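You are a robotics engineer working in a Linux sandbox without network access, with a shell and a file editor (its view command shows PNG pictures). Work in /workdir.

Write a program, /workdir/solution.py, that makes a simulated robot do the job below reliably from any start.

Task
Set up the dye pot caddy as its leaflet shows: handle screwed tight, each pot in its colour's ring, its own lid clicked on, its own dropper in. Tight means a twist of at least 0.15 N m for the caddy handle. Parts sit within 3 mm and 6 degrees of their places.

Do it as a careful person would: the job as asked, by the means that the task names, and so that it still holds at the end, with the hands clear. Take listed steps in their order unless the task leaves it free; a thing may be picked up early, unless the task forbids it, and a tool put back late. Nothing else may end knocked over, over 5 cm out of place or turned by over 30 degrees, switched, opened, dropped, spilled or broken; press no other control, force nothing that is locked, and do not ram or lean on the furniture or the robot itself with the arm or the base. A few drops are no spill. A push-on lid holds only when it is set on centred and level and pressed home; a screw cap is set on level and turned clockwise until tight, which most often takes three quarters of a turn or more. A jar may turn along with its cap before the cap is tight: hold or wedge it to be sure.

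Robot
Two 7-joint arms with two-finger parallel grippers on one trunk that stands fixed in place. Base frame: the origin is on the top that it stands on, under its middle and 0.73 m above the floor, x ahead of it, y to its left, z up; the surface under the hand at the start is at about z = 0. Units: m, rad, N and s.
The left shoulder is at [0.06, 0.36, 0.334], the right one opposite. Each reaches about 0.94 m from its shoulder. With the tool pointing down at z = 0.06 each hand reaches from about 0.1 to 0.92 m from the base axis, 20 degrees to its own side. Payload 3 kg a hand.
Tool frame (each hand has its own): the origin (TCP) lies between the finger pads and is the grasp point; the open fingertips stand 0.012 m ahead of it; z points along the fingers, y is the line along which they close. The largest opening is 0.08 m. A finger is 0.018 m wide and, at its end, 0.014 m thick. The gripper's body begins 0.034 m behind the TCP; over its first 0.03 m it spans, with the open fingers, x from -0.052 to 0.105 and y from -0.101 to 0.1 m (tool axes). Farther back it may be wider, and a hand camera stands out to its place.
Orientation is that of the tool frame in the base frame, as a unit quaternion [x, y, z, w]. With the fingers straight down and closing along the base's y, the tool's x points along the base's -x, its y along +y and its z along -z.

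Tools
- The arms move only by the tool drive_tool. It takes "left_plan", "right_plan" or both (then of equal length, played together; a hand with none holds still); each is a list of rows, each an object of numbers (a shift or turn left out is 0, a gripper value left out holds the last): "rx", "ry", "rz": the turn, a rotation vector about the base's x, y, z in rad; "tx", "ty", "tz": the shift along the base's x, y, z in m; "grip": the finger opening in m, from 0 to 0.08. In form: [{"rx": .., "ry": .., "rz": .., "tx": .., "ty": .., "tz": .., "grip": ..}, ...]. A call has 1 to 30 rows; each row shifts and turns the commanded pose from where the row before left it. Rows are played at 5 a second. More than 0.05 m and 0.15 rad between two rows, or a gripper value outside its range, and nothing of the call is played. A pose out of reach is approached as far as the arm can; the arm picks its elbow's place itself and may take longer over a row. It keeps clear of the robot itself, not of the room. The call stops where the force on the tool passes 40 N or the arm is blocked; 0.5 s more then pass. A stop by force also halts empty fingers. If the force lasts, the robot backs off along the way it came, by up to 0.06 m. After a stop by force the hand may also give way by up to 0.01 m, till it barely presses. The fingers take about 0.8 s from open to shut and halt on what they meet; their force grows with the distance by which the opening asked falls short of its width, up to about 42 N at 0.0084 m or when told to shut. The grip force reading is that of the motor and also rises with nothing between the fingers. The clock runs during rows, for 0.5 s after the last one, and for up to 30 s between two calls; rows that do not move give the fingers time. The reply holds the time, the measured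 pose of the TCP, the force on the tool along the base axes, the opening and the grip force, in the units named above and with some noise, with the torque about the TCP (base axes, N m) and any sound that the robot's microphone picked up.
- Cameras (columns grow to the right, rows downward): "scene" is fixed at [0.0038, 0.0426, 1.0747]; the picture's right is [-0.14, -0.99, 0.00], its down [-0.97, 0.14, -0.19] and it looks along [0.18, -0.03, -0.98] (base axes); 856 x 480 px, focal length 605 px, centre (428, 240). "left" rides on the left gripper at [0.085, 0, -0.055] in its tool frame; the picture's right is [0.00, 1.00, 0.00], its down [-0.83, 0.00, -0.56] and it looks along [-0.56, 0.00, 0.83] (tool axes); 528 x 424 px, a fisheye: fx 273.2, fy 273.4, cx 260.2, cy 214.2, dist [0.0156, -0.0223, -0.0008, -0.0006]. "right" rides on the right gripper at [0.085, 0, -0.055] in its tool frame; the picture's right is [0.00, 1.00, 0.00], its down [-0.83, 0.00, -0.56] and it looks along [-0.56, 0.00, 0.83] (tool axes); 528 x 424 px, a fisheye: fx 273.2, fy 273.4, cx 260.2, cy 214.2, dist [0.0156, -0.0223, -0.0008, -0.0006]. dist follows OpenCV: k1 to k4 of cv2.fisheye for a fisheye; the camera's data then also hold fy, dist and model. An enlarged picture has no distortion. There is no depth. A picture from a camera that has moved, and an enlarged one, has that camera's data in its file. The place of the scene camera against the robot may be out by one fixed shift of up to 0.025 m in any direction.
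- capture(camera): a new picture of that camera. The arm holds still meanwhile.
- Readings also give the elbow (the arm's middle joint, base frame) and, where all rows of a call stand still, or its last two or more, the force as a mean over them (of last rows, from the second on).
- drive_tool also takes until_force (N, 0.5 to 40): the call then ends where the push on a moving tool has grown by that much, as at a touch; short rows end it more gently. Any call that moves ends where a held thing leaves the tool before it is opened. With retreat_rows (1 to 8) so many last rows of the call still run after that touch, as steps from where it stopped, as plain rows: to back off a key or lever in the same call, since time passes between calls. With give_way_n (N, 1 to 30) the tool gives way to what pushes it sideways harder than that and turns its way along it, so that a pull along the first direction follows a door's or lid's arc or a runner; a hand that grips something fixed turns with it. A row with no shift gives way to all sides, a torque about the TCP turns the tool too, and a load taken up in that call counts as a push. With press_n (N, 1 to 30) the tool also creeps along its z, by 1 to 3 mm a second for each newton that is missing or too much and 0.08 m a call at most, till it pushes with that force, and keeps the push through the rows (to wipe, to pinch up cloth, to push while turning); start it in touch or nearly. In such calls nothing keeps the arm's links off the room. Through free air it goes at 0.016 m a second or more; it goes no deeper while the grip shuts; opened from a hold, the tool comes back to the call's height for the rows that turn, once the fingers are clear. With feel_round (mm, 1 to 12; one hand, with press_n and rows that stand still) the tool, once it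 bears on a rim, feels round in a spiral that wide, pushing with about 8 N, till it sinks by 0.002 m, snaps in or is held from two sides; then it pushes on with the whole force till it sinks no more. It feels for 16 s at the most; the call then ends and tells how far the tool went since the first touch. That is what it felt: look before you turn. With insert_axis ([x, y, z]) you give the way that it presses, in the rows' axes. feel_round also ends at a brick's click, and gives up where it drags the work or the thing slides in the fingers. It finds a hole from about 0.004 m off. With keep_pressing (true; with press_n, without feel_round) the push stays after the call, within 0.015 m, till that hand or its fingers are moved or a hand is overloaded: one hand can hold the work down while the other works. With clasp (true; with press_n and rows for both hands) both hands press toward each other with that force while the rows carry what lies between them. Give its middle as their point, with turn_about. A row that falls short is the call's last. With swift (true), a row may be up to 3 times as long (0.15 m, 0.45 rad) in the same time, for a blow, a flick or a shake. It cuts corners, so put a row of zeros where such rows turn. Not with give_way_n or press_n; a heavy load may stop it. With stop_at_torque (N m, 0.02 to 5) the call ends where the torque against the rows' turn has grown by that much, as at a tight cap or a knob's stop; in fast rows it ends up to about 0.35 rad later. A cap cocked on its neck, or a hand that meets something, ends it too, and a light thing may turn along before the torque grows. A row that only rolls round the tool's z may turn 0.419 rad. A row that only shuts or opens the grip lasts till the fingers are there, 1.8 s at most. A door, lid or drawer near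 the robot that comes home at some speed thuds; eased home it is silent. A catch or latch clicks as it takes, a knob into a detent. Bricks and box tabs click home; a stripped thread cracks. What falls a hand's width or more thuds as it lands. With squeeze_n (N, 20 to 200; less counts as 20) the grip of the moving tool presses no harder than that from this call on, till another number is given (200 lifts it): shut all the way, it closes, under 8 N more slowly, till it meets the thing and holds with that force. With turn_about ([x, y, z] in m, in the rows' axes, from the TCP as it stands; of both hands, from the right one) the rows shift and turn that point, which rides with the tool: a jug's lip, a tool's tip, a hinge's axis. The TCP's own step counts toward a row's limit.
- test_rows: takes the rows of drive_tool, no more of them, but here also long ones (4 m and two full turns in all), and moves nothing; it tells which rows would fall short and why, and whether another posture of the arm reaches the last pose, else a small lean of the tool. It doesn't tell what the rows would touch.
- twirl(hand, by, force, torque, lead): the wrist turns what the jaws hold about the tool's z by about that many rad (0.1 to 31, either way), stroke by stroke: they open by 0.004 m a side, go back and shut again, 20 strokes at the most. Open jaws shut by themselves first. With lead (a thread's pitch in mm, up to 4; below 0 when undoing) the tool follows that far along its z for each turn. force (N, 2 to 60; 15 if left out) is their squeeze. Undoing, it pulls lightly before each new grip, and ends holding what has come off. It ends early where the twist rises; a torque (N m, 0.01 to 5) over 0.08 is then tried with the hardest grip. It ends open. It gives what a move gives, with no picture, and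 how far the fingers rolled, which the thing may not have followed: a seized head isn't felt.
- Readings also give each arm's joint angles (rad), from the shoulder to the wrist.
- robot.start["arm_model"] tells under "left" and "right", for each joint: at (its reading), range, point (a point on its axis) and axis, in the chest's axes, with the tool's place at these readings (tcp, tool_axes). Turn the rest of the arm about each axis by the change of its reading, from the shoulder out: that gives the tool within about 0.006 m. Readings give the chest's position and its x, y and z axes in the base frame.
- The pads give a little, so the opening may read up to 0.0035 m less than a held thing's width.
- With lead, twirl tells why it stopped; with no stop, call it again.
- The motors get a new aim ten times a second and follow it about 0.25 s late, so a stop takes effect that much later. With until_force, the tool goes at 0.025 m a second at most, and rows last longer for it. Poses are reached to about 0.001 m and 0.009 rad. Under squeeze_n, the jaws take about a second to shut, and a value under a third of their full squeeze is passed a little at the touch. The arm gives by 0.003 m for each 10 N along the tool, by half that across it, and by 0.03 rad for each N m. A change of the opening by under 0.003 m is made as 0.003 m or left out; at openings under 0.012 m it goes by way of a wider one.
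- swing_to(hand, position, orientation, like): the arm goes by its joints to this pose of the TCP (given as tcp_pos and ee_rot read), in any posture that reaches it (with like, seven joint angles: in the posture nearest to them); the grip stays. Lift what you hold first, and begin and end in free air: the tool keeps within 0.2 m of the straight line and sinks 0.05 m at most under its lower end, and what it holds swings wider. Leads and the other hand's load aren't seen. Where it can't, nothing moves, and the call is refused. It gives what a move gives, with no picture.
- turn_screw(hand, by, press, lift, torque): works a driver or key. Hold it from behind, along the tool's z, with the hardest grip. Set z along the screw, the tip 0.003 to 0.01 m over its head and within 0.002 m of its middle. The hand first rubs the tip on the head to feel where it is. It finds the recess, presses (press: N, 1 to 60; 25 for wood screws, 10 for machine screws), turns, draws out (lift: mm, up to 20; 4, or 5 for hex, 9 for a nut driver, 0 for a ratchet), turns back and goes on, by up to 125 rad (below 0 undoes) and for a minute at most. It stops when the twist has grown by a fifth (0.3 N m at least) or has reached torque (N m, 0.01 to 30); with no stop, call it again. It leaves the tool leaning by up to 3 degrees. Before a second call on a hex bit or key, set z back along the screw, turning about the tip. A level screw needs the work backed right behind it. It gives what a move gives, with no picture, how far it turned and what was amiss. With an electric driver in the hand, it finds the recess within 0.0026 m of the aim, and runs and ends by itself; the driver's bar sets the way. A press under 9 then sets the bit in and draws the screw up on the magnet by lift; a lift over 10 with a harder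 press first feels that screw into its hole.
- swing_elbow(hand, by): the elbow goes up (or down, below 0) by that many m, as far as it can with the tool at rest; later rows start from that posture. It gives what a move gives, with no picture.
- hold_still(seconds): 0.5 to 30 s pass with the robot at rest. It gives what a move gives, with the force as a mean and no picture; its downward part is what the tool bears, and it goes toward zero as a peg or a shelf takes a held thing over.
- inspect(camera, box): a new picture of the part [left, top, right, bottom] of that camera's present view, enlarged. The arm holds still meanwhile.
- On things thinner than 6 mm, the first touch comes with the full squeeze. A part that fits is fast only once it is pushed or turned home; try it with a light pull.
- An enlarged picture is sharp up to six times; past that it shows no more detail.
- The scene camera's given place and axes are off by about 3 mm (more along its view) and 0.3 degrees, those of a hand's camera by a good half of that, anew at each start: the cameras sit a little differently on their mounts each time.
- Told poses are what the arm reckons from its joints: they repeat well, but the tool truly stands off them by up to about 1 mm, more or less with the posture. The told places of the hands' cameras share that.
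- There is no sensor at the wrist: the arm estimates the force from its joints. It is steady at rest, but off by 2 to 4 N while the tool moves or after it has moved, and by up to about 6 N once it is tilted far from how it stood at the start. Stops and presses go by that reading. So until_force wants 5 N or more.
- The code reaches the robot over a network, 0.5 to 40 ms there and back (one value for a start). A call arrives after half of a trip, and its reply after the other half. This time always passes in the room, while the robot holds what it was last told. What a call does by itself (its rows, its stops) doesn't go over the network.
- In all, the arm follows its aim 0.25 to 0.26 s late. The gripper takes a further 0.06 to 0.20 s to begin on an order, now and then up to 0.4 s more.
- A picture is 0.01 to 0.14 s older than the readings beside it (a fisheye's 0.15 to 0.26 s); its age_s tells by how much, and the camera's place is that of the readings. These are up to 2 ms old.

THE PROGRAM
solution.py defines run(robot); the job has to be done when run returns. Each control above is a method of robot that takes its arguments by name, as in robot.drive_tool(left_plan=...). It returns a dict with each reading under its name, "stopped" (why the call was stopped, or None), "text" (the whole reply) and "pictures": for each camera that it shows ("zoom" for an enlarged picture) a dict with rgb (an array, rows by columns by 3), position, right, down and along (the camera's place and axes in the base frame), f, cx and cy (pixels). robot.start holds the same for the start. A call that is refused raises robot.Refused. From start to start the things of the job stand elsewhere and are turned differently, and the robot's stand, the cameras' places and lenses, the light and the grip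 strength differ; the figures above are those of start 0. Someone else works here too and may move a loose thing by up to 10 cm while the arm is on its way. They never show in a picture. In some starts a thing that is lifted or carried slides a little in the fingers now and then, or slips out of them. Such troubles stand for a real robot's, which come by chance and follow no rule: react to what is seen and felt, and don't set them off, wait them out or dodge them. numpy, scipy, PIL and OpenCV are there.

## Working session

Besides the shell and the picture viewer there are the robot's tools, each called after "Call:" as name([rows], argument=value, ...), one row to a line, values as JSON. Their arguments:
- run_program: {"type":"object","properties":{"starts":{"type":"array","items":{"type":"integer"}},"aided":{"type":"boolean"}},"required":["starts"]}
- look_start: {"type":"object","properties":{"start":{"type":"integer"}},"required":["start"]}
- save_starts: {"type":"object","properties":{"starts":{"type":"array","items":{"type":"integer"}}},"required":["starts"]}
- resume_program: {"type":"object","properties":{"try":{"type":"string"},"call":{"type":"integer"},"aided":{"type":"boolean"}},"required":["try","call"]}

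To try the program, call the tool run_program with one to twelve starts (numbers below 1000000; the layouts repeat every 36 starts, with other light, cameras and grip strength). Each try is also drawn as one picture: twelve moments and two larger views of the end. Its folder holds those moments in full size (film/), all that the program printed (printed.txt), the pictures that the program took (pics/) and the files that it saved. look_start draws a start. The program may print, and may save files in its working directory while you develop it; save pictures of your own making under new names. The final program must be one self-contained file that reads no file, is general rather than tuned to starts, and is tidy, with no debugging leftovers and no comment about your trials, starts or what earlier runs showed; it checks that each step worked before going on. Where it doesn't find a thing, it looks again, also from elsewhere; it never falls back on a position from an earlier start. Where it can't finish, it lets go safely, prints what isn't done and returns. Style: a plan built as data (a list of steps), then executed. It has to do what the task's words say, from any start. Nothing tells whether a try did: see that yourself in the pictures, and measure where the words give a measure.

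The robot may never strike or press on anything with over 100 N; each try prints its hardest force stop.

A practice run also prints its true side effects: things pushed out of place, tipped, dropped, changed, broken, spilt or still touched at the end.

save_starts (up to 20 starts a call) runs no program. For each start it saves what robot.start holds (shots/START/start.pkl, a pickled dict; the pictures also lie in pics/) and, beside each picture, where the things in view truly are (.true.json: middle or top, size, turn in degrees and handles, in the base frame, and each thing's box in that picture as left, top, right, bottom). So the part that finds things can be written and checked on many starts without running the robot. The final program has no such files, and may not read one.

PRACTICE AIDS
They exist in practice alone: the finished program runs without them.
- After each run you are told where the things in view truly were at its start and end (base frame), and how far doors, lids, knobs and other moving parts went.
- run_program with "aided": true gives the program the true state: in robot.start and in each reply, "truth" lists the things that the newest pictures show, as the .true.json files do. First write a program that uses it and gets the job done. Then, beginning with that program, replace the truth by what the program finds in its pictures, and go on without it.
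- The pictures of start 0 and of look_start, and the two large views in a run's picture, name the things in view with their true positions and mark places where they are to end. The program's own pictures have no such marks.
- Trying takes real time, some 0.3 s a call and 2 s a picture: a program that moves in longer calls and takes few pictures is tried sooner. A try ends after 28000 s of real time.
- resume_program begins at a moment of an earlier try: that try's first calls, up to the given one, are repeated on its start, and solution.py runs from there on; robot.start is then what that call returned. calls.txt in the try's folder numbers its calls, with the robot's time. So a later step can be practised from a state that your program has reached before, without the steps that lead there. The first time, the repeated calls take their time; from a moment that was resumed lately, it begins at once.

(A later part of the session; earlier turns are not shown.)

```bash
cd /workdir && cat dev/parts/50_body.py dev/parts/60_motion.py
```

```text
# -------------------------------------------------------------------------------- the robot's body

# The right arm; the left one is its mirror image at the same joint readings.
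SHOULDER, UPPER_ARM, FOREARM, TO_TCP = np.array([[.06, -.36, .334], [.0825, 0, .316], [-.0825, 0, .384],
                                                 [-.088, 0, .207]])
CHAIN = ((SHOULDER, 2), (0, 1), (0, 2), (UPPER_ARM, 1), (FOREARM, 2), (0, 1), (TO_TCP, 2))    # offset, axis
LOWEST = np.array([-2.80, -1.66, -2.80, .75, -2.20, -.40, -3.58])
HIGHEST = np.array([2.80, 1.66, 2.80, 2.99, 2.20, 2.20, 2.01])
EASY = np.array([.3, .1, 0., 2.2, 0., .8, -.8])
HIGH = np.array([0., -.3, 0., 2., 0., 1.44, 0.])
PARKED = np.array([0., -.35, -1.1, 1.8, -.3, 1.45, 0.])
FINGERS_DOWN = np.diag([-1., 1., -1.])
CAMERA = np.array([.085, 0, -.055])


def beads(a, b, count, radius):
    return np.c_[np.linspace(a, b, count), np.full(count, radius)]


# Balls (x, y, z, radius) that cover the links, each in the frame of its joint.
ARM_BALLS = {
    1: beads((0, -.07, 0), (0, .07, 0), 3, .07),
    2: beads((0, 0, .08), (.03, 0, .26), 4, .075),
    3: np.r_[beads((0, -.06, 0), (0, .06, 0), 2, .075), beads((-.0825, 0, .08), (-.0825, 0, .3), 4, .072)],
    4: beads((0, -.055, 0), (0, .055, 0), 3, .068),
    5: beads((-.088, 0, -.035), (-.088, 0, .085), 5, .053),
}
HAND_BALLS = np.r_[
    beads((0, -.082, -.054), (0, .082, -.054), 11, .021), beads((0, -.072, -.080), (0, .072, -.080), 7, .033),
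    beads((.011, -.094, -.043), (.011, .094, -.043), 2, .01), beads((-.011, -.094, -.043), (-.011, .094, -.043), 2, .01),
    beads((0, -.07, -.125), (0, .07, -.125), 3, .035), beads((-.038, 0, -.066), (-.038, 0, -.078), 2, .018),
    beads((.05, 0, -.085), (.07, 0, -.08), 2, .012), [(.09, 0, -.074, .024)]]
FINGER_BALLS = np.array([(0, .007, .003, .0105), (0, .011, -.012, .012), (0, .018, -.026, .013)])
# The foot and the bracket of the mast, and the arms' bases with the room that the robot keeps round them.
ROBOT_STAND = [solid((0, 0), .07, radius=.055), solid((-.031, 0), .115, (.099, .028), .01)] + [
    one for y in (.36, -.36) for one in (solid((.021, y), .144, (.049, .007), .084), solid((.06, y), .35, radius=.072))]
MAST_BALLS = beads((-.01, 0, .1), (-.17, 0, .85), 20, .045)


def mirrored(hand, poses):
    signs = np.array([1, 1 if hand == 'right' else -1, 1, 1])
    return poses * signs * signs[:, None]


def link_poses(hand, joints):
    """The frames of the seven joints, the last of them the tool's, for a batch of postures."""
    pose, poses = np.eye(4), []
    for angles, (offset, axis) in zip(np.atleast_2d(joints).T, CHAIN):
        step = np.tile(pose_of(offset), (len(angles), 1, 1))
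        step[:, :3, :3] = (about_y if axis == 1 else about_z)(angles)
        pose = pose @ step
        poses.append(pose)
    return mirrored(hand, np.array(poses))


def within_limits(joints):
    return ((joints > LOWEST) & (joints < HIGHEST)).all(-1)


def strain(joints):
    """How awkward postures are: far from the easy one, or near the end of a joint's range."""
    room = np.minimum(joints - LOWEST, HIGHEST - joints)
    return ((joints - EASY) ** 2 @ [.1, .15, .2, .1, .2, .1, .02]) + (ramp(room, .3, 0) ** 2).sum(-1) * .6


def postures(hand, tool):
    """All postures that put the tool at a pose, one for each step of the last joint."""
    tool = mirrored(hand, tool)
    q7 = np.arange(LOWEST[6], HIGHEST[6], .03)
    flange = tool[:3, :3] @ about_z(-q7)
    to_wrist = tool[:3, 3] - flange @ TO_TCP - SHOULDER
    upper, fore, found = length(UPPER_ARM), length(FOREARM), []
    with np.errstate(invalid='ignore'):
        q4 = (np.arctan2(UPPER_ARM[0], UPPER_ARM[2]) - np.arctan2(FOREARM[0], FOREARM[2])
              + np.arccos((length(to_wrist) ** 2 - upper ** 2 - fore ** 2) / (2 * upper * fore)))
        in_forearm, in_flange = about_y(-q4) @ UPPER_ARM + FOREARM, np.einsum('nji,nj->ni', flange, to_wrist)
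        swing = np.arccos(in_forearm[:, 2] / np.hypot(in_flange[:, 0], in_flange[:, 2]))
        for wrist, side in itertools.product((1, -1), repeat=2):
            q6 = (np.arctan2(-in_flange[:, 0], in_flange[:, 2]) + wrist * swing + 2) % (2 * np.pi) - 2
            turned = np.einsum('nij,nj->ni', about_y(q6), in_flange)
            q5 = np.arctan2(turned[:, 1], -turned[:, 0])
            arm = flange @ about_y(-q6) @ about_z(-q5) @ about_y(-q4)
            found.append(np.c_[np.arctan2(side * arm[:, 1, 2], side * arm[:, 0, 2]), side * np.arccos(arm[:, 2, 2]),
                               np.arctan2(side * arm[:, 2, 1], -side * arm[:, 2, 0]), q4, q5, q6, q7])
        found = np.concatenate(found)
        return found[within_limits(found)]


def follow(hand, joints, tools):
    """The postures reached by moving the tool to nearby poses with the least joint motion, and which are good."""
    tools = mirrored(hand, tools)
    for _ in range(5):
        frames = link_poses('right', joints)
        turn = Rotation.from_matrix(tools[..., :3, :3] @ frames[6, :, :3, :3].swapaxes(1, 2)).as_rotvec()
        miss = np.c_[tools[..., :3, 3] - frames[6, :, :3, 3], .3 * turn]
        axes = np.array([frame[:, :3, axis] for frame, (_, axis) in zip(frames, CHAIN)])
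        slopes = np.concatenate([np.cross(axes, frames[6, :, :3, 3] - frames[..., :3, 3]), .3 * axes], -1).swapaxes(0, 1)
        joints = joints + (slopes @ np.linalg.solve(slopes.swapaxes(1, 2) @ slopes + 1e-4 * np.eye(6), miss[..., None]))[..., 0]
    return joints, (length(miss) < .001) & within_limits(joints)


def moved_balls(frames, balls):
    centres = balls[:, :3] @ frames[:, :3, :3].swapaxes(1, 2) + frames[:, None, :3, 3]
    return np.concatenate([centres, np.broadcast_to(balls[:, 3:], centres[..., :1].shape)], -1)


def finger_balls(gap):
    one = FINGER_BALLS + [0, gap / 2, 0, 0]
    return np.r_[one, one * [1, -1, 1, 1]]


def load_balls(part, in_hand):
    spec = part.spec
    heights = np.linspace(.01, spec.height - .01, 1 + int(spec.height / .014))
    radii = [max(spec.radius_at(height + np.array([-.01, 0, .01]))) for height in heights]
    return np.c_[placed(in_hand, np.outer(heights, UP)), radii]


def apart(ones, others):
    """The least distance between two sets of balls."""
    between = ones[..., :, None, :].astype(np.float32) - (others * [1, 1, 1, -1])[..., None, :, :].astype(np.float32)
    return (length(between[..., :3]) - between[..., 3]).min((-1, -2))


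class Room:
    """The free room round one arm, while the other one stands still."""

    def __init__(self, hand, solids, other_joints, gap, load=np.zeros((0, 4))):
        self.hand, self.solids = hand, solids
        self.tips = np.r_[finger_balls(gap), load]
        other = link_poses(HANDS[1 - HANDS.index(hand)], other_joints)
        self.fixed = np.concatenate([MAST_BALLS] + [moved_balls(other[k], balls)[0] for k, balls in ARM_BALLS.items()]
                                    + [moved_balls(other[6], np.array([(0, 0, -.06, .13)]))[0]])

    def of_hand(self, tools):
        balls = moved_balls(tools, np.r_[self.tips, HAND_BALLS])
        over_table = (balls[..., 2] - balls[..., 3])[:, 2 * len(FINGER_BALLS):].min(1)
        return np.minimum((distance_to(self.solids, balls[..., :3]) - balls[..., 3]).min(1), over_table)

    def of_arm(self, joints):
        frames = link_poses(self.hand, joints)
        links = [moved_balls(frames[k], balls) for k, balls in ARM_BALLS.items()]
        near, far = np.concatenate(links[:2], 1), np.concatenate(links[2:], 1)
        end = np.concatenate(links[3:] + [moved_balls(frames[6], np.r_[HAND_BALLS[::2], HAND_BALLS[-1:], self.tips])], 1)
        return np.min([self.of_hand(frames[6]), apart(end, near), apart(np.concatenate([near, far, end], 1), self.fixed),
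                       (np.minimum(distance_to(self.solids, far[..., :3]), far[..., 2]) - far[..., 3]).min(1)], 0)


# ---------------------------------------------------------------------------------- planning moves

@dataclass
class Grasp:
    """A way to hold a part as it rests."""
    tools: np.ndarray       # tool poses that hold it alike, at different angles round its axis
    opening: float
    width: float
    penalty: float


@dataclass
class Stance:
    """A way to bring the tool to a part or a place: it swings to a look-out and goes straight on from there."""
    hand: str
    path: np.ndarray        # tool poses from the look-out to the contact
    joints: np.ndarray      # posture at the look-out
    cost: float
    grasp: Grasp = None


def tool_pose(point, yaw, tilt):
    """Fingers down, then tilted (above 0 the camera rises) and turned."""
    return pose_of(point, about_z(yaw) @ FINGERS_DOWN @ about_y(tilt))


def kept_above(tool, level, opening):
    """The tool drawn back till its open fingertips clear a level."""
    lowest = tool[2, 3] - np.abs(tool[2, :3]) @ [.009, opening / 2 + .01, .012]
    back = UP if abs(tool[2, 1]) < .01 else tool[:3, 2] / tool[2, 2]
    return shifted(tool, back * max(level + .0015 - lowest, 0))


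def grasps(part):
    """The ways to hold a part, the best first: from above if it stands, across its axis if it lies."""
    spec, pose, found = part.spec, part.pose, []
    if not part.lying:
        point, ledge = placed(pose, UP * spec.grip), pose[2, 3] + spec.ledge
        for tilt in TILTS:
            tools = [kept_above(tool_pose(point, yaw, tilt), ledge, spec.opening) for yaw in YAWS]
            found.append(Grasp(np.array(tools), spec.opening, spec.width, 2.5 * abs(tilt)))
        return found
    for height, side, tilt in itertools.product((spec.grip, *spec.lying_grips), (1, -1), LYING_TILTS):
        width, axis = spec.width + 2 * (spec.radius_at(height) - spec.radius_at(spec.grip)), pose[:3, 2] * [1, 1, 0]
        level = tool_pose(placed(pose, UP * height), heading(side * axis), tilt)
        tools = [kept_above(pose_of(level[:3, 3], turn_by(axis * roll) @ level[:3, :3]), 0, width + .014)
                 for roll in ROLLS]
        tools = [tool for tool in tools if length(tool[:3, 3] - level[:3, 3]) < .008]
        if tools and apart(HAND_BALLS, load_balls(part, np.linalg.inv(level) @ pose)) > .002:
            found.append(Grasp(np.array(tools), width + .014, width, 1.5 * (LYING_TILTS[0] - side * tilt)))
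    return sorted(found, key=lambda grasp: grasp.penalty)


def path_to(contact, way, aside=0.):
    """Poses from a look-out to the contact; aside takes the look-out away from its camera's side."""
    away = np.cross(contact[:3, 1], UP) * aside
    return np.array([shifted(contact, way * share + away * out)
                     for share, out in ((1, 1), (1, 0), (.55, 0), (.25, 0), (0, 0))])


def placing_paths(part, in_hand, place):
    """Paths that set a held part on a place, with a look-out from which the part hides nothing of it."""
    contact = place @ np.linalg.inv(in_hand)
    eye, depth = placed(contact, CAMERA) - place[:3, 3], part.spec.entry - part.spec.seat
    rise = max(LOOK_OUT - contact[2, 3], depth + .03, .06)
    out, (radius, low) = length(eye[:2]), part.spec.profile[0]
    drop = eye[2] + rise - depth
    aside = np.clip(out + RING_RADIUS - drop * (out - radius - .006) / max(eye[2] - low, .01), 0, .07)
    spins = [pose_of(place[:3, 3], about_z(yaw)) @ pose_of(-place[:3, 3]) for yaw in YAWS]
    return [np.array([path_to(spin @ contact, UP * rise, out) for spin in spins[:1 if lies(place) else None]])
            for out in (aside, 0.)]


def easy_postures(room, tool):
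    """A few clear postures for a pose of the tool, unlike each other and as easy as can be."""
    found, unlike = postures(room.hand, tool), []
    found = found[np.argsort(strain(found))]
    while len(found):
        unlike.append(found[0])
        found = found[length(found - found[0]) > .6]
    return np.array(unlike)[room.of_arm(np.array(unlike)) > TIGHT][:3] if unlike else []


def stances(room, room_to_arrive, paths):
    """The feasible ways to follow one of these paths, the best first."""
    hand = room.hand
    paths = paths[room.of_hand(paths[:, -1]) > TIGHT] if len(paths) else []
    options = [(path, posture) for path in paths for posture in easy_postures(room, path[-1])]
    if not options:
        return []
    paths, joints = map(np.array, zip(*options))
    good, clear, worst = np.ones(len(joints), bool), 1., 0.
    for tools in paths.swapaxes(0, 1)[::-1]:
        joints, reached = follow(hand, joints, tools)
        good, clear, worst = good & reached, np.minimum(clear, room.of_arm(joints)), np.maximum(worst, strain(joints))
    good &= (clear > TIGHT) & (room_to_arrive.of_arm(joints) > .012)
    costs = worst + 2 * ramp(clear, .025, TIGHT) ** 2
    return [Stance(hand, paths[k], joints[k], costs[k]) for k in np.argsort(costs) if good[k]]


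def swing_is_clear(room, a, b, margin_at):
    """Whether the arm can go evenly by its joints from a to b, within the bounds that a swing has."""
    coarse = np.linspace(a, b, 9)
    tools = link_poses(room.hand, coarse)[6]
    points, line = tools[:, :3, 3], tools[-1, :3, 3] - tools[0, :3, 3]
    along = np.clip((points - points[0]) @ line / (line @ line + 1e-9), 0, 1)
    if (length(points - points[0] - along[:, None] * line).max() > .16
            or points[:, 2].min() < points[[0, -1], 2].min() - .035
            or tools[:, 2, 2].max() > tools[[0, -1], 2, 2].max() + .3):
        return False
    way = length(np.diff(points, axis=0)).sum() + .12 * np.abs(b - a)[4:].sum()
    fine = np.linspace(a, b, 2 + int(way / .015))
    return all((room.of_arm(joints) > margin_at(joints)).all() for joints in (coarse, fine))


def waypoints(room, ends, margin, count):
    """Clear postures to go by: over both ends, round them, and at random between and above them."""
    found, raised, random = [], ends, np.random.default_rng(count)
    for _ in range(3):
        raised, reached = follow(room.hand, raised, link_poses(room.hand, raised)[6] + pose_of(UP * .06) - np.eye(4))
        found += list(raised[reached])
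    between = ends[0] + np.clip(random.uniform(-.3, 1.3, (3 * count, 1)), 0, 1) * (ends[1] - ends[0])
    high = np.c_[between[:, 0] + between[:, 2], np.tile(HIGH[1:6], (3 * count, 1)), between[:, 6]]
    more = between + random.random((3 * count, 1)) ** 2 * (high - between) + random.normal(0, .2, (3 * count, 7))
    more = more[within_limits(more)]
    return np.array(found + list(more[room.of_arm(more) > margin + .01][:count])).reshape(-1, 7)


def route(room, start, goal, refused=()):
    """Postures to swing through from start to goal, clear of everything and without the refused swings."""
    def margin_at(joints):
        """Close to an end that is tight, less room has to do."""
        away = length(link_poses(room.hand, joints)[6][:, None, :3, 3] - end_points)
        return np.minimum(margin, (slack + 8 * margin * (away + .05 * length(joints[:, None] - ends))).min(1))

    def passable(a, b):
        return (all(length(np.r_[a, b] - swing) > .3 for swing in refused) and swing_is_clear(room, a, b, margin_at))

    ends = np.array([start, goal])
    end_points, slack = link_poses(room.hand, ends)[6][:, :3, 3], room.of_arm(ends) - .003
    for margin, count in ((.025, 40), (.015, 100), (.007, 120)):
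        nodes = np.r_[ends, waypoints(room, ends, margin, count)]
        costs = length((nodes[:, None] - nodes) * [1, 1, 1, 1, .5, .5, .3]) + .4
        np.fill_diagonal(costs, 0)
        queue, ways = [(0., 0., 0, 0)], {}
        while queue:
            _, cost, node, before = heapq.heappop(queue)
            if node not in ways and (node == 0 or passable(nodes[before], nodes[node])):
                ways[node] = ways[before] + [node] if node else []
                if node == 1:
                    return nodes[ways[1]]
                for after in set(range(len(nodes))) - set(ways):
                    total = cost + costs[node, after]
                    heapq.heappush(queue, (total + costs[after, 1], total, after, node))
    raise Blocked('there is no clear way for the arm')


# ------------------------------------------------------------------------------ the robot's controls

class Arms:
    """The robot's calls, and the readings that they last gave."""

    def __init__(self, robot):
        self.robot, self.now, self.heard, self.cameras = robot, robot.start, [], {}

    def call(self, name, **arguments):
        try:
            reply = getattr(self.robot, name)(**arguments)
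        except self.robot.Refused as refusal:
            raise Blocked(f'{name} was refused: {refusal}') from None
        if 'left_tcp_pos' in reply:
            self.now = reply
        if reply.get('heard'):
            self.heard.append(str(reply['heard']))
        if 'left the tool' in (reply.get('stopped') or ''):     # the fingers take a while to show it
            self.call('hold_still', seconds=1.)
        return reply

    def tool(self, hand):
        return pose_of(self.now[hand + '_tcp_pos'], Rotation.from_quat(self.now[hand + '_ee_rot']).as_matrix())

    def joints(self, hand):
        return np.array(self.now[hand + '_joint angles'])

    def gap(self, hand):
        return self.now[hand + '_finger_gap']

    def push(self, hand):
        """How hard the tool presses down."""
        return self.now[hand + '_force'][2]

    def rows_to(self, hand, goal, step=.03):
        tool = self.tool(hand)
        move = np.r_[goal[:3, 3] - tool[:3, 3], turn_between(tool, goal)]
        count = int(min(27, 1 + max(length(move[:3]) / step, length(move[3:]) / .08)))
        return [dict(zip(('tx', 'ty', 'tz', 'rx', 'ry', 'rz'), map(float, move / count)))] * count

    def drive(self, hand, rows, **options):
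        """Play rows; tells why they were stopped, if they were."""
        return self.call('drive_tool', **{hand + '_plan': rows}, **options)['stopped']

    def miss(self, hand, goal):
        """How far the tool is from a pose, a turn counted at the end of a held part."""
        tool = self.tool(hand)
        return max(length(goal[:3, 3] - tool[:3, 3]), .06 * length(turn_between(tool, goal)))

    def glide(self, hand, goal, within=.003):
        """Move the tool straight to a pose through free air."""
        for _ in range(3):
            if self.miss(hand, goal) < within:
                return
            stopped = self.drive(hand, self.rows_to(hand, goal) + [{}] * 3)
            if stopped:
                raise Trouble(stopped)
        if self.miss(hand, goal) > .003:
            raise Blocked('the arm falls short')

    def feel(self, hand, goal, force):
        """Move the tool slowly toward a pose till it meets something."""
        return self.drive(hand, self.rows_to(hand, goal, .004) + [{}] * 2, until_force=force)

    def press(self, hand, force, **options):
        return self.drive(hand, [{}] * 6, press_n=force, insert_axis=[0, 0, -1], **options)

    def ease(self, hand):
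        """Take the load off a tool that presses down."""
        if self.push(hand) > 5:
            self.drive(hand, [{'tz': .0003 * (self.push(hand) - 2)}, {}, {}])

    def grip(self, hand, gap, **options):
        if abs(self.gap(hand) - gap) > .003:
            self.drive(hand, [{'grip': gap}, {}], **options)

    def roll(self, hand, angle, step, **options):
        """Turn the tool about the vertical."""
        count = int(min(28, 1 + abs(angle) / step))
        return self.drive(hand, [{'rz': float(angle / count)}] * count + [{}], **options)

    def check_path(self, hand, path):
        shifts = np.diff(np.r_[[self.tool(hand)[:3, 3]], path[:, :3, 3]], axis=0)
        rows = [dict(zip(('tx', 'ty', 'tz'), map(float, shift))) for shift in shifts]
        if self.call('test_rows', **{hand + '_plan': rows}).get(hand + ' hand would fall short'):
            raise Blocked('the arm would fall short')

    def swing(self, hand, joints):
        goal = link_poses(hand, joints)[6, 0]
        stopped = self.call('swing_to', hand=hand, position=goal[:3, 3].tolist(), like=joints.tolist(),
                            orientation=Rotation.from_matrix(goal[:3, :3]).as_quat().tolist())['stopped']
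        if stopped:
            raise Trouble(stopped)

    def picture(self, hand, of=None):
        """A new picture: the whole view, or enlarged round some points. The first one calibrates the camera."""
        if of is None:
            self.call('hold_still', seconds=.5)
            data = self.call('capture', camera=hand)['pictures'][hand]
        else:
            data = self.call('inspect', camera=hand, box=self.box_round(hand, of))['pictures']['zoom']
        tool, gap = self.tool(hand), self.gap(hand)
        if hand not in self.cameras:
            white = white_of(data['rgb'])
            first = Picture(data, white, tool, gap)
            self.cameras[hand] = first, white, mount_of(first)
        _, white, mount = self.cameras[hand]
        return Picture(data, white, tool, gap, mount)

    def box_round(self, hand, points):
        first = self.cameras[hand][0]
        pixels = first.project(placed(first.tool @ np.linalg.inv(self.tool(hand)), points))
        half = np.clip(np.ptp(pixels, axis=0).max() / 2 + 15, 60, 190)
        middle = np.clip((pixels.min(0) + pixels.max(0)) / 2, half, first.size - half)
        return [int(edge) for edge in (*middle - half, *middle + half)]
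```

```bash
cd /workdir && sed -n 1,300p dev/parts/70_job.py
```

```text
# ----------------------------------------------------------------------------------------- the job

def circles_of(model, pose):
    return np.concatenate([placed(pose @ offset, surface(profile)[2][:, ::6]).reshape(-1, 3)
                           for _, profile, offset in model])


def other_than(hand):
    return HANDS[1 - HANDS.index(hand)]


@dataclass
class Hold:
    """A part between the fingers."""
    part: Part
    grasp: Grasp
    pose: np.ndarray        # in the tool's frame
    origin: np.ndarray      # where it was taken from


class Job:
    """The skills that the steps of the plan are made of."""

    def __init__(self, robot):
        self.arms, self.world = Arms(robot), World()
        self.hand = HANDS[0]                # the hand at work; the other one is parked
        self.hold = None                    # what that hand holds
        self.opening = .08                  # the finger gap at which it lets go
        self.way_out = None                 # the pose to which it has to go back before it can swing
        self.failed = []                    # hands and postures from which it did not go on well
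        self.fresh = False                  # nothing has been touched since the last survey
        self.turned = 0.                    # how far the handle has been screwed

    @property
    def tool(self):
        return self.arms.tool(self.hand)

    # Getting about

    def room(self, hand, gap, but=(), hold=None, parked=True):
        other = PARKED if parked else self.arms.joints(other_than(hand))
        return Room(hand, self.world.solids(but), other, gap, *([load_balls(hold.part, hold.pose)] if hold else []))

    def travel(self, hand, goal):
        """Swing an arm to a posture, round everything that is known."""
        arms, refused = self.arms, []
        room = self.room(hand, arms.gap(hand), hold=self.hold if hand == self.hand else None, parked=False)
        for _ in range(4):
            if np.abs(arms.joints(hand) - goal).max() < (.1 if goal is PARKED else .02):
                return
            for joints in route(room, arms.joints(hand), goal, refused):
                try:
                    arms.swing(hand, joints)
                except Blocked:
                    refused.append(np.r_[arms.joints(hand), joints])
                finally:
                    self.check_hold()
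                if np.abs(arms.joints(hand) - joints).max() > .2:
                    break
            else:
                return
        raise Blocked('the arm does not take the posture asked for')

    def use(self, hand):
        self.travel(other_than(hand), PARKED)
        self.hand = hand

    def untried(self, options):
        return [one for one in options
                if not any(hand == one.hand and length(joints - one.joints) < .4 for hand, joints in self.failed)]

    def take_stance(self, options):
        """Go to the look-out of the best stance that the robot can carry through, if there is one."""
        def cost(stance):
            return stance.cost + .1 * length((stance.joints - self.arms.joints(stance.hand)) * [1, 1, 1, 1, 1, 1, .5])

        for _ in range(4):
            stance = min(self.untried(options), key=cost, default=None)
            if stance is None:
                break
            self.use(stance.hand)
            if stance.grasp:
                self.opening = stance.grasp.opening
                self.arms.grip(self.hand, self.opening)
            try:
                self.travel(self.hand, stance.joints)
                self.arms.check_path(self.hand, stance.path)
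                return stance
            except Blocked:
                self.failed.append((stance.hand, stance.joints))
        return None

    def check_hold(self):
        if self.hold and self.arms.gap(self.hand) < self.hold.grasp.width / 2:
            part, self.hold = self.hold.part, None
            raise Trouble(f'the {part} slipped out of the fingers')

    def glide(self, goal, within=.003):
        try:
            self.arms.glide(self.hand, goal, within)
        finally:
            self.check_hold()

    def back_out(self):
        if self.way_out is not None:
            goal, self.way_out = self.way_out, None
            self.glide(goal, .005)

    # Looking

    def raise_hands(self):
        """From wherever they start, bring the open hands up over everything."""
        for hand in HANDS:
            tool = self.arms.tool(hand)
            self.arms.glide(hand, shifted(tool, UP * max(.38 - tool[2, 3], 0)), .01)
            self.arms.glide(hand, shifted(self.arms.tool(hand), [min(.5 - tool[0, 3], 0), 0, 0]), .01)

    def look_round(self, views):
        pictures = []
        for hand in (self.hand, other_than(self.hand)):
            self.use(hand)
            self.arms.grip(hand, .08)
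            room = self.room(hand, .08)
            for point, yaw, tilt in views:
                found = postures(hand, mirrored(hand, tool_pose(point, yaw * DEG, tilt * DEG)))
                found = found[room.of_arm(found) > .02] if len(found) else found
                if len(found):
                    with suppress(Blocked):
                        self.travel(hand, found[np.argmin(strain(found))])
                        pictures.append(self.arms.picture(hand))
        return pictures

    def survey(self, thorough=False):
        """Look over the whole table with both hands and find everything, from more places where that is needed."""
        pictures = self.look_round(VIEWS)
        if thorough or self.world.read(pictures):
            self.world.read(pictures + self.look_round(MORE_VIEWS))
        if self.world.caddy is None or self.world.leaflet is None:
            raise Trouble('the caddy or its leaflet is not in sight')
        self.fresh = True

    def check_surroundings(self):
        """Make sure that nothing has been put under the hand since the last survey."""
        if self.fresh:
            return
        picture, known = self.arms.picture(self.hand), self.world.known() + self.world.others
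        colours = [colour for colour in COLOURS if not self.hold or colour != self.hold.part.colour]
        rows, columns = np.nonzero(strange_pixels(picture, accounted_for(picture, known), colours))
        points = picture.on_level(np.c_[columns, rows], .03)
        if (length((points - picture.tool[:3, 3])[:, :2]) < .15).sum() > 250:
            raise Trouble('something has been moved')

    def close_up(self, model, pose):
        """An enlarged picture of a model; the held part and the handle on the caddy count as in the way."""
        picture, handle = self.arms.picture(self.hand, circles_of(model, pose)), self.world.handle
        if self.hold:
            picture.hide(self.hold.part.whole_model, picture.tool @ self.hold.pose)
        if handle.home:
            picture.hide(handle.model, self.world.place_of(handle))
        return picture

    def look_at(self, part):
        """Measure a loose part from close by. Gives how far it is from where it was thought to be."""
        pose, picture = part.pose, self.arms.picture(self.hand, circles_of(part.model, part.pose))
        guesses = [pose]
        if part.lying:
            guesses.append(pose_of(2 * part.middle(pose) * [1, 1, 0], about_z(np.pi)) @ pose)
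        spread = [.006, .006, .0003, 0, 0, .1 if part.lying else 0]
        fits = [fit([picture], part.model, guess, spread, CLOSE_REACHES, part.middle(guess)) for guess in guesses]
        scores = [agreement(picture, part.model, one, .0009) for one in fits]
        if max(scores) < .4:
            raise Trouble(f'the {part} is not where it was')
        part.pose = fits[np.argmax(scores)]
        return length(placed(part.pose - pose, UP * part.spec.grip))

    def look_in_hand(self):
        """Measure how the held part sits between the fingers; it may have slid down or swung there."""
        def fitted(slide, swing):
            spread = [.001, .0003, .001, .004, .04 if part.spec.tube or swing else .012, 0]
            guess = shifted(tool @ pose_of(0, about_y(swing)) @ self.hold.pose, -UP * slide)
            pose = fit([picture], model, guess, np.kron(np.eye(2), tool[:3, :3]) * spread, CLOSE_REACHES[1:],
                       tool[:3, 3])
            return agreement(picture, model, pose, .0005) - .05 * bool(slide) - .12 * bool(swing), pose

        part, model, tool = self.hold.part, self.hold.part.whole_model, self.tool
        held = tool @ self.hold.pose
        picture = self.arms.picture(self.hand, np.r_[circles_of(model, held), circles_of(model, held) - .012 * UP])
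        found = [fitted(slide, 0) for slide in SLIDES]
        if max(score for score, _ in found) < .65:
            found += [fitted(slide, swing) for slide in SLIDES[:6:2] for swing in SWINGS]
        score, pose = max(found, key=lambda one: one[0])
        moved = length(placed(pose - held, [[0, 0, 0], UP * part.spec.height])).max()
        if score > .4 and (part.spec.tube or moved > .002):     # a smaller change is within the error of this look
            self.hold.pose = np.linalg.inv(tool) @ pose

    def look_at_caddy(self, colours=COLOURS):
        """Measure the caddy from close by, by these rings and what is in them."""
        world, model = self.world, self.world.caddy_model(colours)
        picture = self.close_up(model, world.caddy)
        caddy = fit([picture], model, world.caddy, [.006, .006, .0003, 0, 0, .05 * (len(colours) > 1)], CLOSE_REACHES)
        if agreement(picture, model, caddy, .0009) < .4:
            raise Trouble('the caddy is not where it was')
        world.caddy = caddy
        return picture

    def look_at_place(self, part):
        """Measure the place where a part is to go; a pot has some play in its ring."""
        picture = self.look_at_caddy(COLOURS if part.kind == 'handle' else [part.colour])
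        place = self.world.place_of(part)
        for below in self.world.under(part)[-1:]:
            top = fit([picture], below.model, self.world.place_of(below), [.001, .001, .0003, 0, 0, 0], (.002, .001))
            place[:2, 3] = top[:2, 3]
        return place

    def check_home(self, part):
        """Make sure by sight that a part has stayed in its ring or on its pot."""
        picture = self.close_up(self.world.caddy_model([part.colour]), self.world.caddy)
        if self.world.sighting([picture], part) < -.05:
            part.home = False
            raise Trouble(f'the {part} has not stayed in its place')

    # Choosing how

    def picking(self, part, hand, grasp):
        paths = []
        for tool in grasp.tools:
            if abs(tool[2, 1]) < .01:
                paths.append(path_to(tool, UP * APPROACH))
            if tool[2, 2] > -.99 and (part.lying or not part.spec.tube):
                paths.append(path_to(tool, -APPROACH * tool[:3, 2]))
        paths, solids = np.array(paths), self.world.solids([part])
        if not part.spec.tube:
            balls = load_balls(part, part.pose)
            ways = paths[:, :-1, None, :3, 3] - paths[:, -1:, None, :3, 3]
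            paths = paths[(distance_to(solids, balls[:, :3] + ways) - balls[:, 3]).min((1, 2))
                          > min((distance_to(solids, balls[:, :3]) - balls[:, 3]).min() - .001, TIGHT)]
        return self.untried(stances(self.room(hand, grasp.opening, [part]), self.room(hand, grasp.opening), paths))

    def placing(self, hand, hold, place):
        part = hold.part
        rooms = (self.room(hand, hold.grasp.opening, [part] + self.world.under(part)),
                 self.room(hand, hold.grasp.width, [part], hold))
        with_view, without = placing_paths(part, hold.pose, place)
        return (self.untried(stances(*rooms, with_view))
                or [replace(one, cost=one.cost + 1) for one in self.untried(stances(*rooms, without))])

    def onward(self, part, poses, places, steepest):
        """The first few of these poses on the table from which a part could go on to one of the places."""
        before, found, solids = part.pose, [], self.world.solids([part])
        for part.pose in poses:
            balls = load_balls(part, part.pose)
            if ((distance_to(solids, balls[:, :3]) - balls[:, 3]).min() > .02
                    and self.ways_to(part, places, steepest, enough=1)):
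                found.append(part.pose)
                if len(found) == 4:
                    break
        part.pose = before
        return found

    def free_spots(self, part, avoid=None):
        """Places on the table, in front of the leaflet, to stand a part on for a while; the roomiest first."""
        middle = np.array([.38, self.world.leaflet[1, 3], .01])
        points = middle + [(x, y, 0) for x in np.arange(-.22, .18, .02) for y in np.arange(-.40, .41, .02)]
        points = points if avoid is None else points[length(points - avoid) > .2]
        room = distance_to(self.world.solids([part]), points)
        spots = []
        for point in points[np.argsort(.15 * length((points - middle) * [1, .5, 0]) - np.minimum(room, .11))]:
            if len(spots) < 12 and all(length(point[:2] - spot[:2, 3]) > .07 for spot in spots):
                spots.append(pose_of(point * [1, 1, 0]))
        return self.onward(part, spots, [self.world.place_of(part)], part.spec.steepest)

    def ways_to(self, part, places, steepest=np.pi, enough=np.inf):
        """Stances for taking a part so that it can then be set on one of these places."""
        found = []
        for grasp, hand in itertools.product(grasps(part), HANDS):
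            if not places or len(found) >= enough or grasp.penalty > min([one.cost for one in found], default=np.inf):
                break
            if (np.linalg.inv(grasp.tools[0]) @ part.pose)[2, 2] > -np.cos(steepest):
                continue
            picks = self.picking(part, hand, grasp)
            if not picks:
                continue
            if part.lying:
                picks = [pick for pick in picks if np.allclose(pick.path[-1], picks[0].path[-1])]
            hold = Hold(part, grasp, np.linalg.inv(picks[0].path[-1]) @ part.pose, part.pose)
            for end in itertools.islice(filter(None, (self.placing(hand, hold, place) for place in places)), 1):
                extra = grasp.penalty + end[0].cost + .3 * (hand != self.hand)
                found += [replace(pick, cost=pick.cost + extra, grasp=grasp) for pick in picks]
        return found

    def next_move(self, part):
        """The part to take next on this part's way home, the stances for it, and the spots where it is put down."""
        options = self.ways_to(part, [self.world.place_of(part)], part.spec.steepest)
        if options:
            return part, options, []
        spots = [] if part.spec.tube else self.free_spots(part)
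        options = self.ways_to(part, spots, 70 * DEG)
        if options:
            return part, options, spots
        middle = placed(part.pose, UP * part.spec.height / 2) * [1, 1, 0]
```

```bash
cd /workdir && sed -n 300,560p dev/parts/70_job.py; cat dev/parts/80_plan.py; cat dev/tail.py
```

```text
        middle = placed(part.pose, UP * part.spec.height / 2) * [1, 1, 0]
        if part.lying:
            turned = [spot @ pose_of(0, about_z(yaw)) @ shifted(part.pose, -middle)
                      for spot in spots for yaw in YAWS[::6]]
            places = self.onward(part, turned, spots, 70 * DEG)
            options = self.ways_to(part, places)
            if options:
                return part, options, places
        others = [one for one in self.world.parts if one.kind in ('pot', 'lid') and one is not part and not one.home
                  and one.pose is not None and length(one.pose[:3, 3] - middle) < .18]
        for other in sorted(others, key=lambda one: length(one.pose[:3, 3] - middle) - one.spec.height):
            spots = self.free_spots(other, middle)
            options = self.ways_to(other, spots, 70 * DEG)
            if options:
                return other, options, spots
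        self.failed.clear()
        raise Blocked(f'the {part} cannot be taken so that it fits its place')

    # Handling

    def reach(self, part, stance):
        """Bring the open fingers from the look-out round a part. Tells whether it lies as was thought."""
        def path():
            moved, point = part.pose @ np.linalg.inv(planned), stance.path[-1, :3, 3]
            return pose_of(placed(moved, point), about_z(heading(moved[:, 0]))) @ pose_of(-point) @ stance.path

        arms, planned = self.arms, part.pose
        if self.look_at(part) > .015:
            return False
        self.fresh, self.way_out = False, path()[0]
        self.glide(path()[2], .001)
        for _ in range(2):
            if arms.miss(self.hand, path()[-1]) > .003:
                arms.feel(self.hand, path()[-1], 9)
        if arms.miss(self.hand, path()[-1]) > .003:
            raise Trouble(f'the fingers met something on the way to the {part}')
        if self.look_at(part) > .008:
            return False
        self.glide(path()[-1], .0015)
        return True

    def take(self, part, options):
        """Try to pick a part up."""
        stance = self.take_stance(options)
        if stance is None:
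            return
        self.check_surroundings()
        self.failed.append((stance.hand, stance.joints))
        if self.reach(part, stance):
            pose = np.linalg.inv(self.tool) @ part.pose
            self.arms.grip(self.hand, 0, squeeze_n=part.spec.squeeze)
            if abs(self.arms.gap(self.hand) - stance.grasp.width) > .004:
                raise Trouble(f'the fingers did not close on the {part}')
            pose[1, 3] -= placed(pose, UP * np.linalg.inv(pose)[2, 3])[1]
            self.hold, part.pose = Hold(part, stance.grasp, pose, part.pose), None
        self.failed.pop()
        self.back_out()
        if self.hold:
            self.look_in_hand()

    def tool_for(self, place):
        """The tool's pose, turned no more than needed, that sets the held part on a place."""
        now = self.tool @ self.hold.pose
        across = np.cross(now[:3, 2], place[:3, 2])
        turn = turn_by(across / np.sinc(np.arctan2(length(across), now[:3, 2] @ place[:3, 2]) / np.pi))
        return pose_of(place[:3, 3], turn @ now[:3, :3]) @ np.linalg.inv(self.hold.pose)

    def height_over(self, place):
        return (self.tool @ self.hold.pose)[2, 3] - place[2, 3]

    def lower(self, place, entry):
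        """Bring the held part over a place, then down by feel; entry is how high over it the first touch can be."""
        self.fresh, self.way_out = False, shifted(self.tool_for(place), UP * self.height_over(place))
        self.glide(self.way_out, .006)
        if self.hold.part.spec.tube:    # its pale tip stands out best just above the colour of the lid
            self.glide(shifted(self.tool_for(place), UP * (entry + .014)))
            self.look_in_hand()
        self.glide(shifted(self.tool_for(place), UP * (entry + .009)), .0008)
        self.arms.feel(self.hand, shifted(self.tool_for(place), UP * -.006), 7)
        self.check_hold()

    def let_go(self):
        """Open the fingers and draw them off the part."""
        self.hold = None
        self.arms.ease(self.hand)
        tool = self.tool
        upright = tool[2, 2] < -np.cos(42 * DEG) and abs(tool[2, 1]) < .1
        self.way_out = shifted(tool, APPROACH * (UP if upright else -tool[:3, 2]))
        self.arms.grip(self.hand, self.opening)
        self.back_out()

    def put_down(self, places):
        """Set the held part on one of these places on the table."""
        part = self.hold.part
        for place in places:
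            if self.take_stance(self.placing(self.hand, self.hold, place)):
                self.check_surroundings()
                self.look_in_hand()
                self.lower(place, BLOCK_TOP if part.spec.tube and not lies(place) else .002)
                if self.height_over(place) > .004:
                    self.arms.feel(self.hand, shifted(self.tool_for(place), UP * -.006), 10)
                if self.height_over(place) < .012:
                    part.pose = place
                    return self.let_go()
                self.back_out()
        raise Blocked(f'there is no room to put the {part} down')

    def put_back(self):
        self.fresh = True
        part = self.hold.part
        self.put_down([self.hold.origin] + ([] if part.spec.tube else self.free_spots(part)))

    def fetch(self, part):
        """Get a part into a hand that can bring it home, by way of free spots where that is needed."""
        for _ in range(12):
            if part.pose is None:
                raise Trouble(f'the {part} is not in sight')
            taken, options, spots = self.next_move(part)
            self.take(taken, options)
            if self.hold and not spots:
                return
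            if self.hold:
                self.put_down(spots)
                self.failed.clear()
        raise Blocked(f'the {part} cannot be taken so that it fits its place')

    def seat(self, part, place, feel_round):
        """Push the held part home and tell whether it is: by its depth, or by the click of a lid."""
        def home():
            self.check_hold()
            if part.kind == 'lid':
                return (any('snap' in sound for sound in self.arms.heard)
                        or self.arms.push(self.hand) > 22 and self.height_over(place) < .001)
            return self.height_over(place) < min(depth / 2, .007)

        depth = part.spec.entry - part.spec.seat
        self.arms.heard.clear()
        self.lower(place, depth)
        if part.spec.tube and self.height_over(place) > depth - .02:
            return False
        pushes = (18, 27) if part.kind == 'lid' else (7,)
        for force in pushes:
            if not home():
                self.arms.press(self.hand, force)
        if feel_round and not part.spec.tube and not home():
            self.arms.press(self.hand, pushes[0], feel_round=4)
        return home()

    def free_turn(self, room, way):
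        """How far the wrist can turn the tool, clockwise (way = -1) or back (way = 1)."""
        sign = way if self.hand == 'left' else -way
        joints = self.arms.joints(self.hand) + np.outer(np.arange(.1, 5, .1) * sign, np.eye(7)[6])
        free = (room.of_arm(joints) > .008) & (joints[:, 6] > LOWEST[6] + .3) & (joints[:, 6] < HIGHEST[6] - .3)
        return .1 * np.cumprod(free).sum()

    def stroke(self, knob, angle, step):
        """Grip the knob, press on it and turn it clockwise. Tells whether the twist ended the turn."""
        arms, spec = self.arms, self.world.handle.spec
        self.glide(tool_pose(knob, heading(self.tool[:, 1]) - np.pi / 2, 0), .001)
        arms.grip(self.hand, 0, squeeze_n=spec.squeeze)
        if abs(arms.gap(self.hand) - spec.width) > .004:
            raise Trouble('the fingers did not close on the handle')
        arms.press(self.hand, 12)
        before = arms.joints(self.hand)
        stopped = arms.roll(self.hand, -angle, step, press_n=12, stop_at_torque=TWIST)
        self.turned += abs(arms.joints(self.hand) - before)[6]
        arms.ease(self.hand)
        return 'torque' in (stopped or '')

    # The steps

    def start(self):
        self.raise_hands()
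        self.survey()

    def fit_part(self, part):
        if part.home:
            return
        if not self.hold:
            self.fetch(part)
        for attempt in range(3):
            if not self.take_stance(self.placing(self.hand, self.hold, self.world.place_of(part))):
                raise Blocked(f'the arm cannot bring the {part} to its place')
            self.check_surroundings()
            self.look_in_hand()
            if self.seat(part, self.look_at_place(part), feel_round=attempt > 0):
                part.home = True
                self.failed.clear()
                self.let_go()
                if part.kind != 'handle':
                    self.check_home(part)
                return
            self.back_out()
        raise Trouble(f'the {part} does not go home')

    def tighten(self):
        """Screw the handle down, stroke by stroke, till two strokes running end at the full twist."""
        arms, handle = self.arms, self.world.handle
        self.fit_part(handle)
        handle.pose = self.world.place_of(handle)
        grasp = grasps(handle)[0]
        stance = self.take_stance([replace(one, cost=one.cost + .3 * (hand != self.hand), grasp=grasp)
                                   for hand in HANDS for one in self.picking(handle, hand, grasp)])
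        if not stance:
            raise Blocked('no arm reaches the handle on the caddy')
        self.look_at_caddy()
        knob = placed(self.world.place_of(handle), UP * (handle.spec.grip - .003))
        self.way_out = pose_of(knob + UP * APPROACH, stance.path[-1, :3, :3])
        self.glide(shifted(self.way_out, UP * -.04), .001)
        arms.feel(self.hand, shifted(self.way_out, UP * -APPROACH), 9)
        room, tight, early = self.room(self.hand, .05, [handle]), 0, 0
        while tight < 2:
            arms.grip(self.hand, .05)
            if not tight:
                arms.roll(self.hand, self.free_turn(room, 1), .4)
            self.way_out = shifted(self.tool, UP * APPROACH)
            if self.turned > 2 * THREAD:
                handle.home, self.turned = False, 0.
                raise Trouble('the handle turns and turns without getting tight')
            left = THREAD - 1.5 - self.turned
            angle, step = (1., .06) if tight else (left, .25) if left > .5 else (2.8, .1)
            tight = tight + 1 if self.stroke(knob, min(angle, self.free_turn(room, -1), 4.5), step) else 0
            if tight == 2 and self.turned < THREAD / 2 and early < 2:       # cocked on its thread: undo it
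                arms.roll(self.hand, min(self.turned + .5, self.free_turn(room, 1)), .2)
                tight, early, self.turned = 0, early + 1, 0.
        arms.grip(self.hand, .05)
        self.way_out = shifted(self.tool, UP * APPROACH)
        self.back_out()
        self.look_at_caddy()

    def withdraw(self):
        """Back out of wherever the hand is, and empty it."""
        if not self.hold:
            self.arms.grip(self.hand, max(self.arms.gap(self.hand), self.opening))
        self.back_out()
        if self.hold:
            self.put_back()

    def recover(self, thorough):
        self.withdraw()
        self.survey(thorough)

    def finish(self):
        self.withdraw()
        for hand in (self.hand, other_than(self.hand)):
            self.travel(hand, PARKED)


# ---------------------------------------------------------------------------------------- the plan

@dataclass(eq=False)
class Step:
    stage: int          # the stages are taken in their order; within one, the order is free
    words: str
    action: object
    failures: int = 0
    done: bool = False


def plan_for(job):
    """The leaflet's steps."""
    world = job.world
    plan = [Step(0, 'look over the table', job.start),
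            Step(1, 'stand the handle on its stud', partial(job.fit_part, world.handle)),
            Step(2, 'screw the handle tight', job.tighten)]
    for stage, kind, words in ((3, 'pot', 'set the {} in its ring'), (4, 'lid', 'click the {} on'),
                               (5, 'dropper', 'put the {} in')):
        plan += [Step(stage, words.format(part), partial(job.fit_part, part))
                 for part in world.parts if part.kind == kind]
    return plan


def execute(job, plan):
    """Take the steps till all are done or one keeps failing. After trouble, everything is looked at anew."""
    upset = False
    while not all(step.done for step in plan):
        step = min((step for step in plan if not step.done), key=lambda step: (step.stage, step.failures))
        if step.failures == ATTEMPTS:
            return
        try:
            if upset and step.stage:
                job.recover(thorough=step.failures > 1)
            step.action()
            step.done, upset = True, False
        except Trouble as trouble:
            print(f'{step.words}: {trouble}')
            step.failures, upset = step.failures + 1, True


def run(robot):
    job = Job(robot)
    plan = plan_for(job)
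    execute(job, plan)
    try:
        job.finish()
    except Trouble as trouble:
        print('The hands are not parked:', trouble)
    for step in plan:
        if not step.done:
            print('NOT DONE:', step.words)
    if all(step.done for step in plan):
        print('The caddy is set up.')


# ---- debug harness (not part of the final program)
import time as _time, traceback as _tb, pickle as _pk
np.set_printoptions(precision=4, suppress=True, linewidth=200)
_L = open('log.txt', 'w'); _S = {'n': 0, 'truth': [], 'job': None}
def _log(*a):
    job = _S['job']; sc = _S.pop('scores', None)
    print('%4d %6.1f' % (_S['n'], job.arms.now['time'] if job else 0), *a, *(['score', *sc] if sc else []), file=_L, flush=True)
def _true(kind, point):
    name = {'handle': 'caddy handle', 'pot': 'dye pot', 'lid': 'pot lid', 'dropper': 'dropper', 'caddy': 'pot caddy'}[kind]
    c = [t for t in _S['truth'] if t['name'] == name]
    if not c: return ''
    t = min(c, key=lambda t: length(np.array(t['centre']) - point))
    return 'ERR %s tilt %s' % (((point - t['centre']) * 1e3).round(1), t.get('tilt')) + (' yaw %s' % t.get('yaw') if kind == 'caddy' else '')
def _mid(part, pose): return placed(pose, UP * part.spec.height / 2)
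_call = Arms.call
def _c(self, name, **k):
    try: r = _call(self, name, **k)
    except Trouble as e:
        _log('   REFUSED', str(e)[:200]); raise
    _S['n'] += 1
    if r.get('truth'): _S['truth'] = r['truth']
    h = k.get('hand') or k.get('camera') or ('left' if 'left_plan' in k else 'right')
    o = {a: b for a, b in k.items() if not a.endswith('_plan') and a not in ('hand', 'position', 'orientation', 'like', 'camera', 'insert_axis')}
    if name in ('drive_tool', 'swing_to', 'twirl'):
        rows = k.get(h + '_plan', [])
        d = np.sum([[x.get(a, 0) for a in ('tx', 'ty', 'tz', 'rx', 'ry', 'rz')] for x in rows], 0) if rows else ''
        _log('   ', name[:5], h[0], d if name != 'swing_to' else 'dq %.2f' % np.abs(self.joints(h) - k['like']).max(), o or '', '-> p', self.tool(h)[:3, 3], 'F', np.round(r[h + '_force'], 0),
             'gap', r[h + '_finger_gap'], 'STOP: ' + r['stopped'] if r['stopped'] else '', 'HEARD ' + str(r['heard']) if r.get('heard') else '',
             'tq %s' % r[h + '_wrist_torque'] if 'stop_at_torque' in k else '')
    elif name != 'hold_still': _log('   ', name, h[0], o or '', 'SHORT ' + r[h + ' hand would fall short'] if r.get(h + ' hand would fall short') else '')
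    return r
Arms.call = _c
def _wrap(name, before=None, after=None):
    f = getattr(Job, name)
    def g(self, *a, **k):
        _S['job'] = self; t0 = _time.process_time()
        if before: _log(name, before(self, *a))
        try: r = f(self, *a, **k)
        except Trouble as e:
            if not getattr(e, 'seen', 0): _log(name, 'TROUBLE', e)
            e.seen = 1; raise
        if after: _log(name, after(self, r, *a), 'cpu %.1f' % (_time.process_time() - t0) if _time.process_time() - t0 > 4 else '')
        return r
    setattr(Job, name, g)
def _state(job):
    W = job.world
    return {'parts': [(p.pose, p.home) for p in W.parts], 'caddy': W.caddy, 'leaflet': W.leaflet, 'block': W.block, 'others': list(W.others), 'hand': job.hand, 'turned': job.turned}
def _world(job):
    W = job.world
    _pk.dump(_state(job), open('world%03d.pkl' % _S['n'], 'wb'))
    return ' '.join('%s:%s' % (p.colour[0] + p.kind[0].upper(), 'H' if p.home else None if p.pose is None else str(_mid(p, p.pose)[:2].round(3)) + 'L' * int(p.lying)) for p in W.parts) + ' caddy %s %.1f' % (W.caddy[:2, 3], heading(W.caddy[:, 0]) / DEG)
def _tilt(T): return 'yaw %.0f tilt %.0f roll %.0f' % (heading(T[:, 1]) / DEG - 90, np.arctan2(T[2, 0], -T[2, 2]) / DEG, np.arcsin(T[2, 1]) / DEG)
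def _inhand(s):
    d = s.hold.pose; o = _S['ih']; g = UP * s.hold.part.spec.grip
    return 'by %s swing %.1f lean %.1f %s' % ((placed(d - o, g) * 1e3).round(1), (np.arctan2(d[0, 2], -d[2, 2]) - np.arctan2(o[0, 2], -o[2, 2])) / DEG, lean_of(s.tool @ d) / DEG, _true(s.hold.part.kind, _mid(s.hold.part, s.tool @ d)))
_wrap('start'); _wrap('finish', lambda s: '==========')
_wrap('survey', None, lambda s, r, *a: _world(s))
_wrap('fit_part', lambda s, p: (_world(s), '========== %s' % p)[1], lambda s, r, p: 'done')
_wrap('tighten', lambda s: '==========', lambda s, r: 'turned %.1f' % s.turned)
_wrap('recover', lambda s, *a: '!!!!!!')
_wrap('check_surroundings'); _wrap('travel'); _wrap('glide')
_wrap('take', lambda s, p, o: '%s %d options' % (p, len(o)), lambda s, r, p, o: bool(s.hold))
_wrap('put_down', lambda s, p: p[0][:3, 3] if p else None)
_wrap('take_stance', None, lambda s, r, o: '%s %s cost %.2f q %s' % (r.hand, _tilt(r.path[-1]), r.cost, r.joints.round(2)) if r else 'NONE of %d' % len(o))
_wrap('look_at', None, lambda s, r, p: '%s moved %.1f %s' % (p, r * 1e3, _true(p.kind, _mid(p, p.pose))))
_wrap('look_in_hand', None, lambda s, r: _inhand(s))
_lih = Job.look_in_hand
def _lih2(s): _S['ih'] = s.hold.pose; return _lih(s)
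Job.look_in_hand = _lih2
_wrap('look_at_caddy', None, lambda s, r, *a: '%s %.1f %s' % (s.world.caddy[:3, 3], heading(s.world.caddy[:, 0]) / DEG, _true('caddy', s.world.caddy[:3, 3] + [0, 0, .019])))
_wrap('check_home', None, lambda s, r, p: '%s' % (_true(p.kind, _mid(p, s.world.place_of(p)))))
_wrap('seat', None, lambda s, r, p, place: '%s height %.1f mm, off %s' % (r, s.height_over(place) * 1e3, (((s.tool @ s.hold.pose)[:2, 3] - place[:2, 3]) * 1e3).round(1)))
_run = run
def run(robot):
    try: _run(robot)
    except Exception:
        _log(_tb.format_exc()); print(_tb.format_exc()[-600:])
    _log('END cpu %.0f' % _time.process_time())
_P = []; _picture = Arms.picture
def _pic(self, hand, of=None):
    p = _picture(self, hand, of); job = _S['job']; W = job.world
    by = [f.name for f in _tb.extract_stack() if f.name in ('look_round', 'check_surroundings', 'look_at', 'look_in_hand', 'look_at_caddy', 'check_home')][-1]
    _P.append(dict(_state(job), n=_S['n'], hand=hand, tool=p.tool, gap=p.gap, white=self.cameras[hand][1], eye=self.cameras[hand][2], by=by,
                   held=W.parts.index(job.hold.part) if job.hold else None, in_hand=job.hold and job.hold.pose, truth=_S['truth']))
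    _pk.dump(_P, open('pics.pkl', 'wb'))
    return p
Arms.picture = _pic
_agreement = agreement
def agreement(picture, model, pose, slack):
    r = _agreement(picture, model, pose, slack)
    if picture.dist is None: _S.setdefault('scores', []).append('%.2f' % r)
    return r
```

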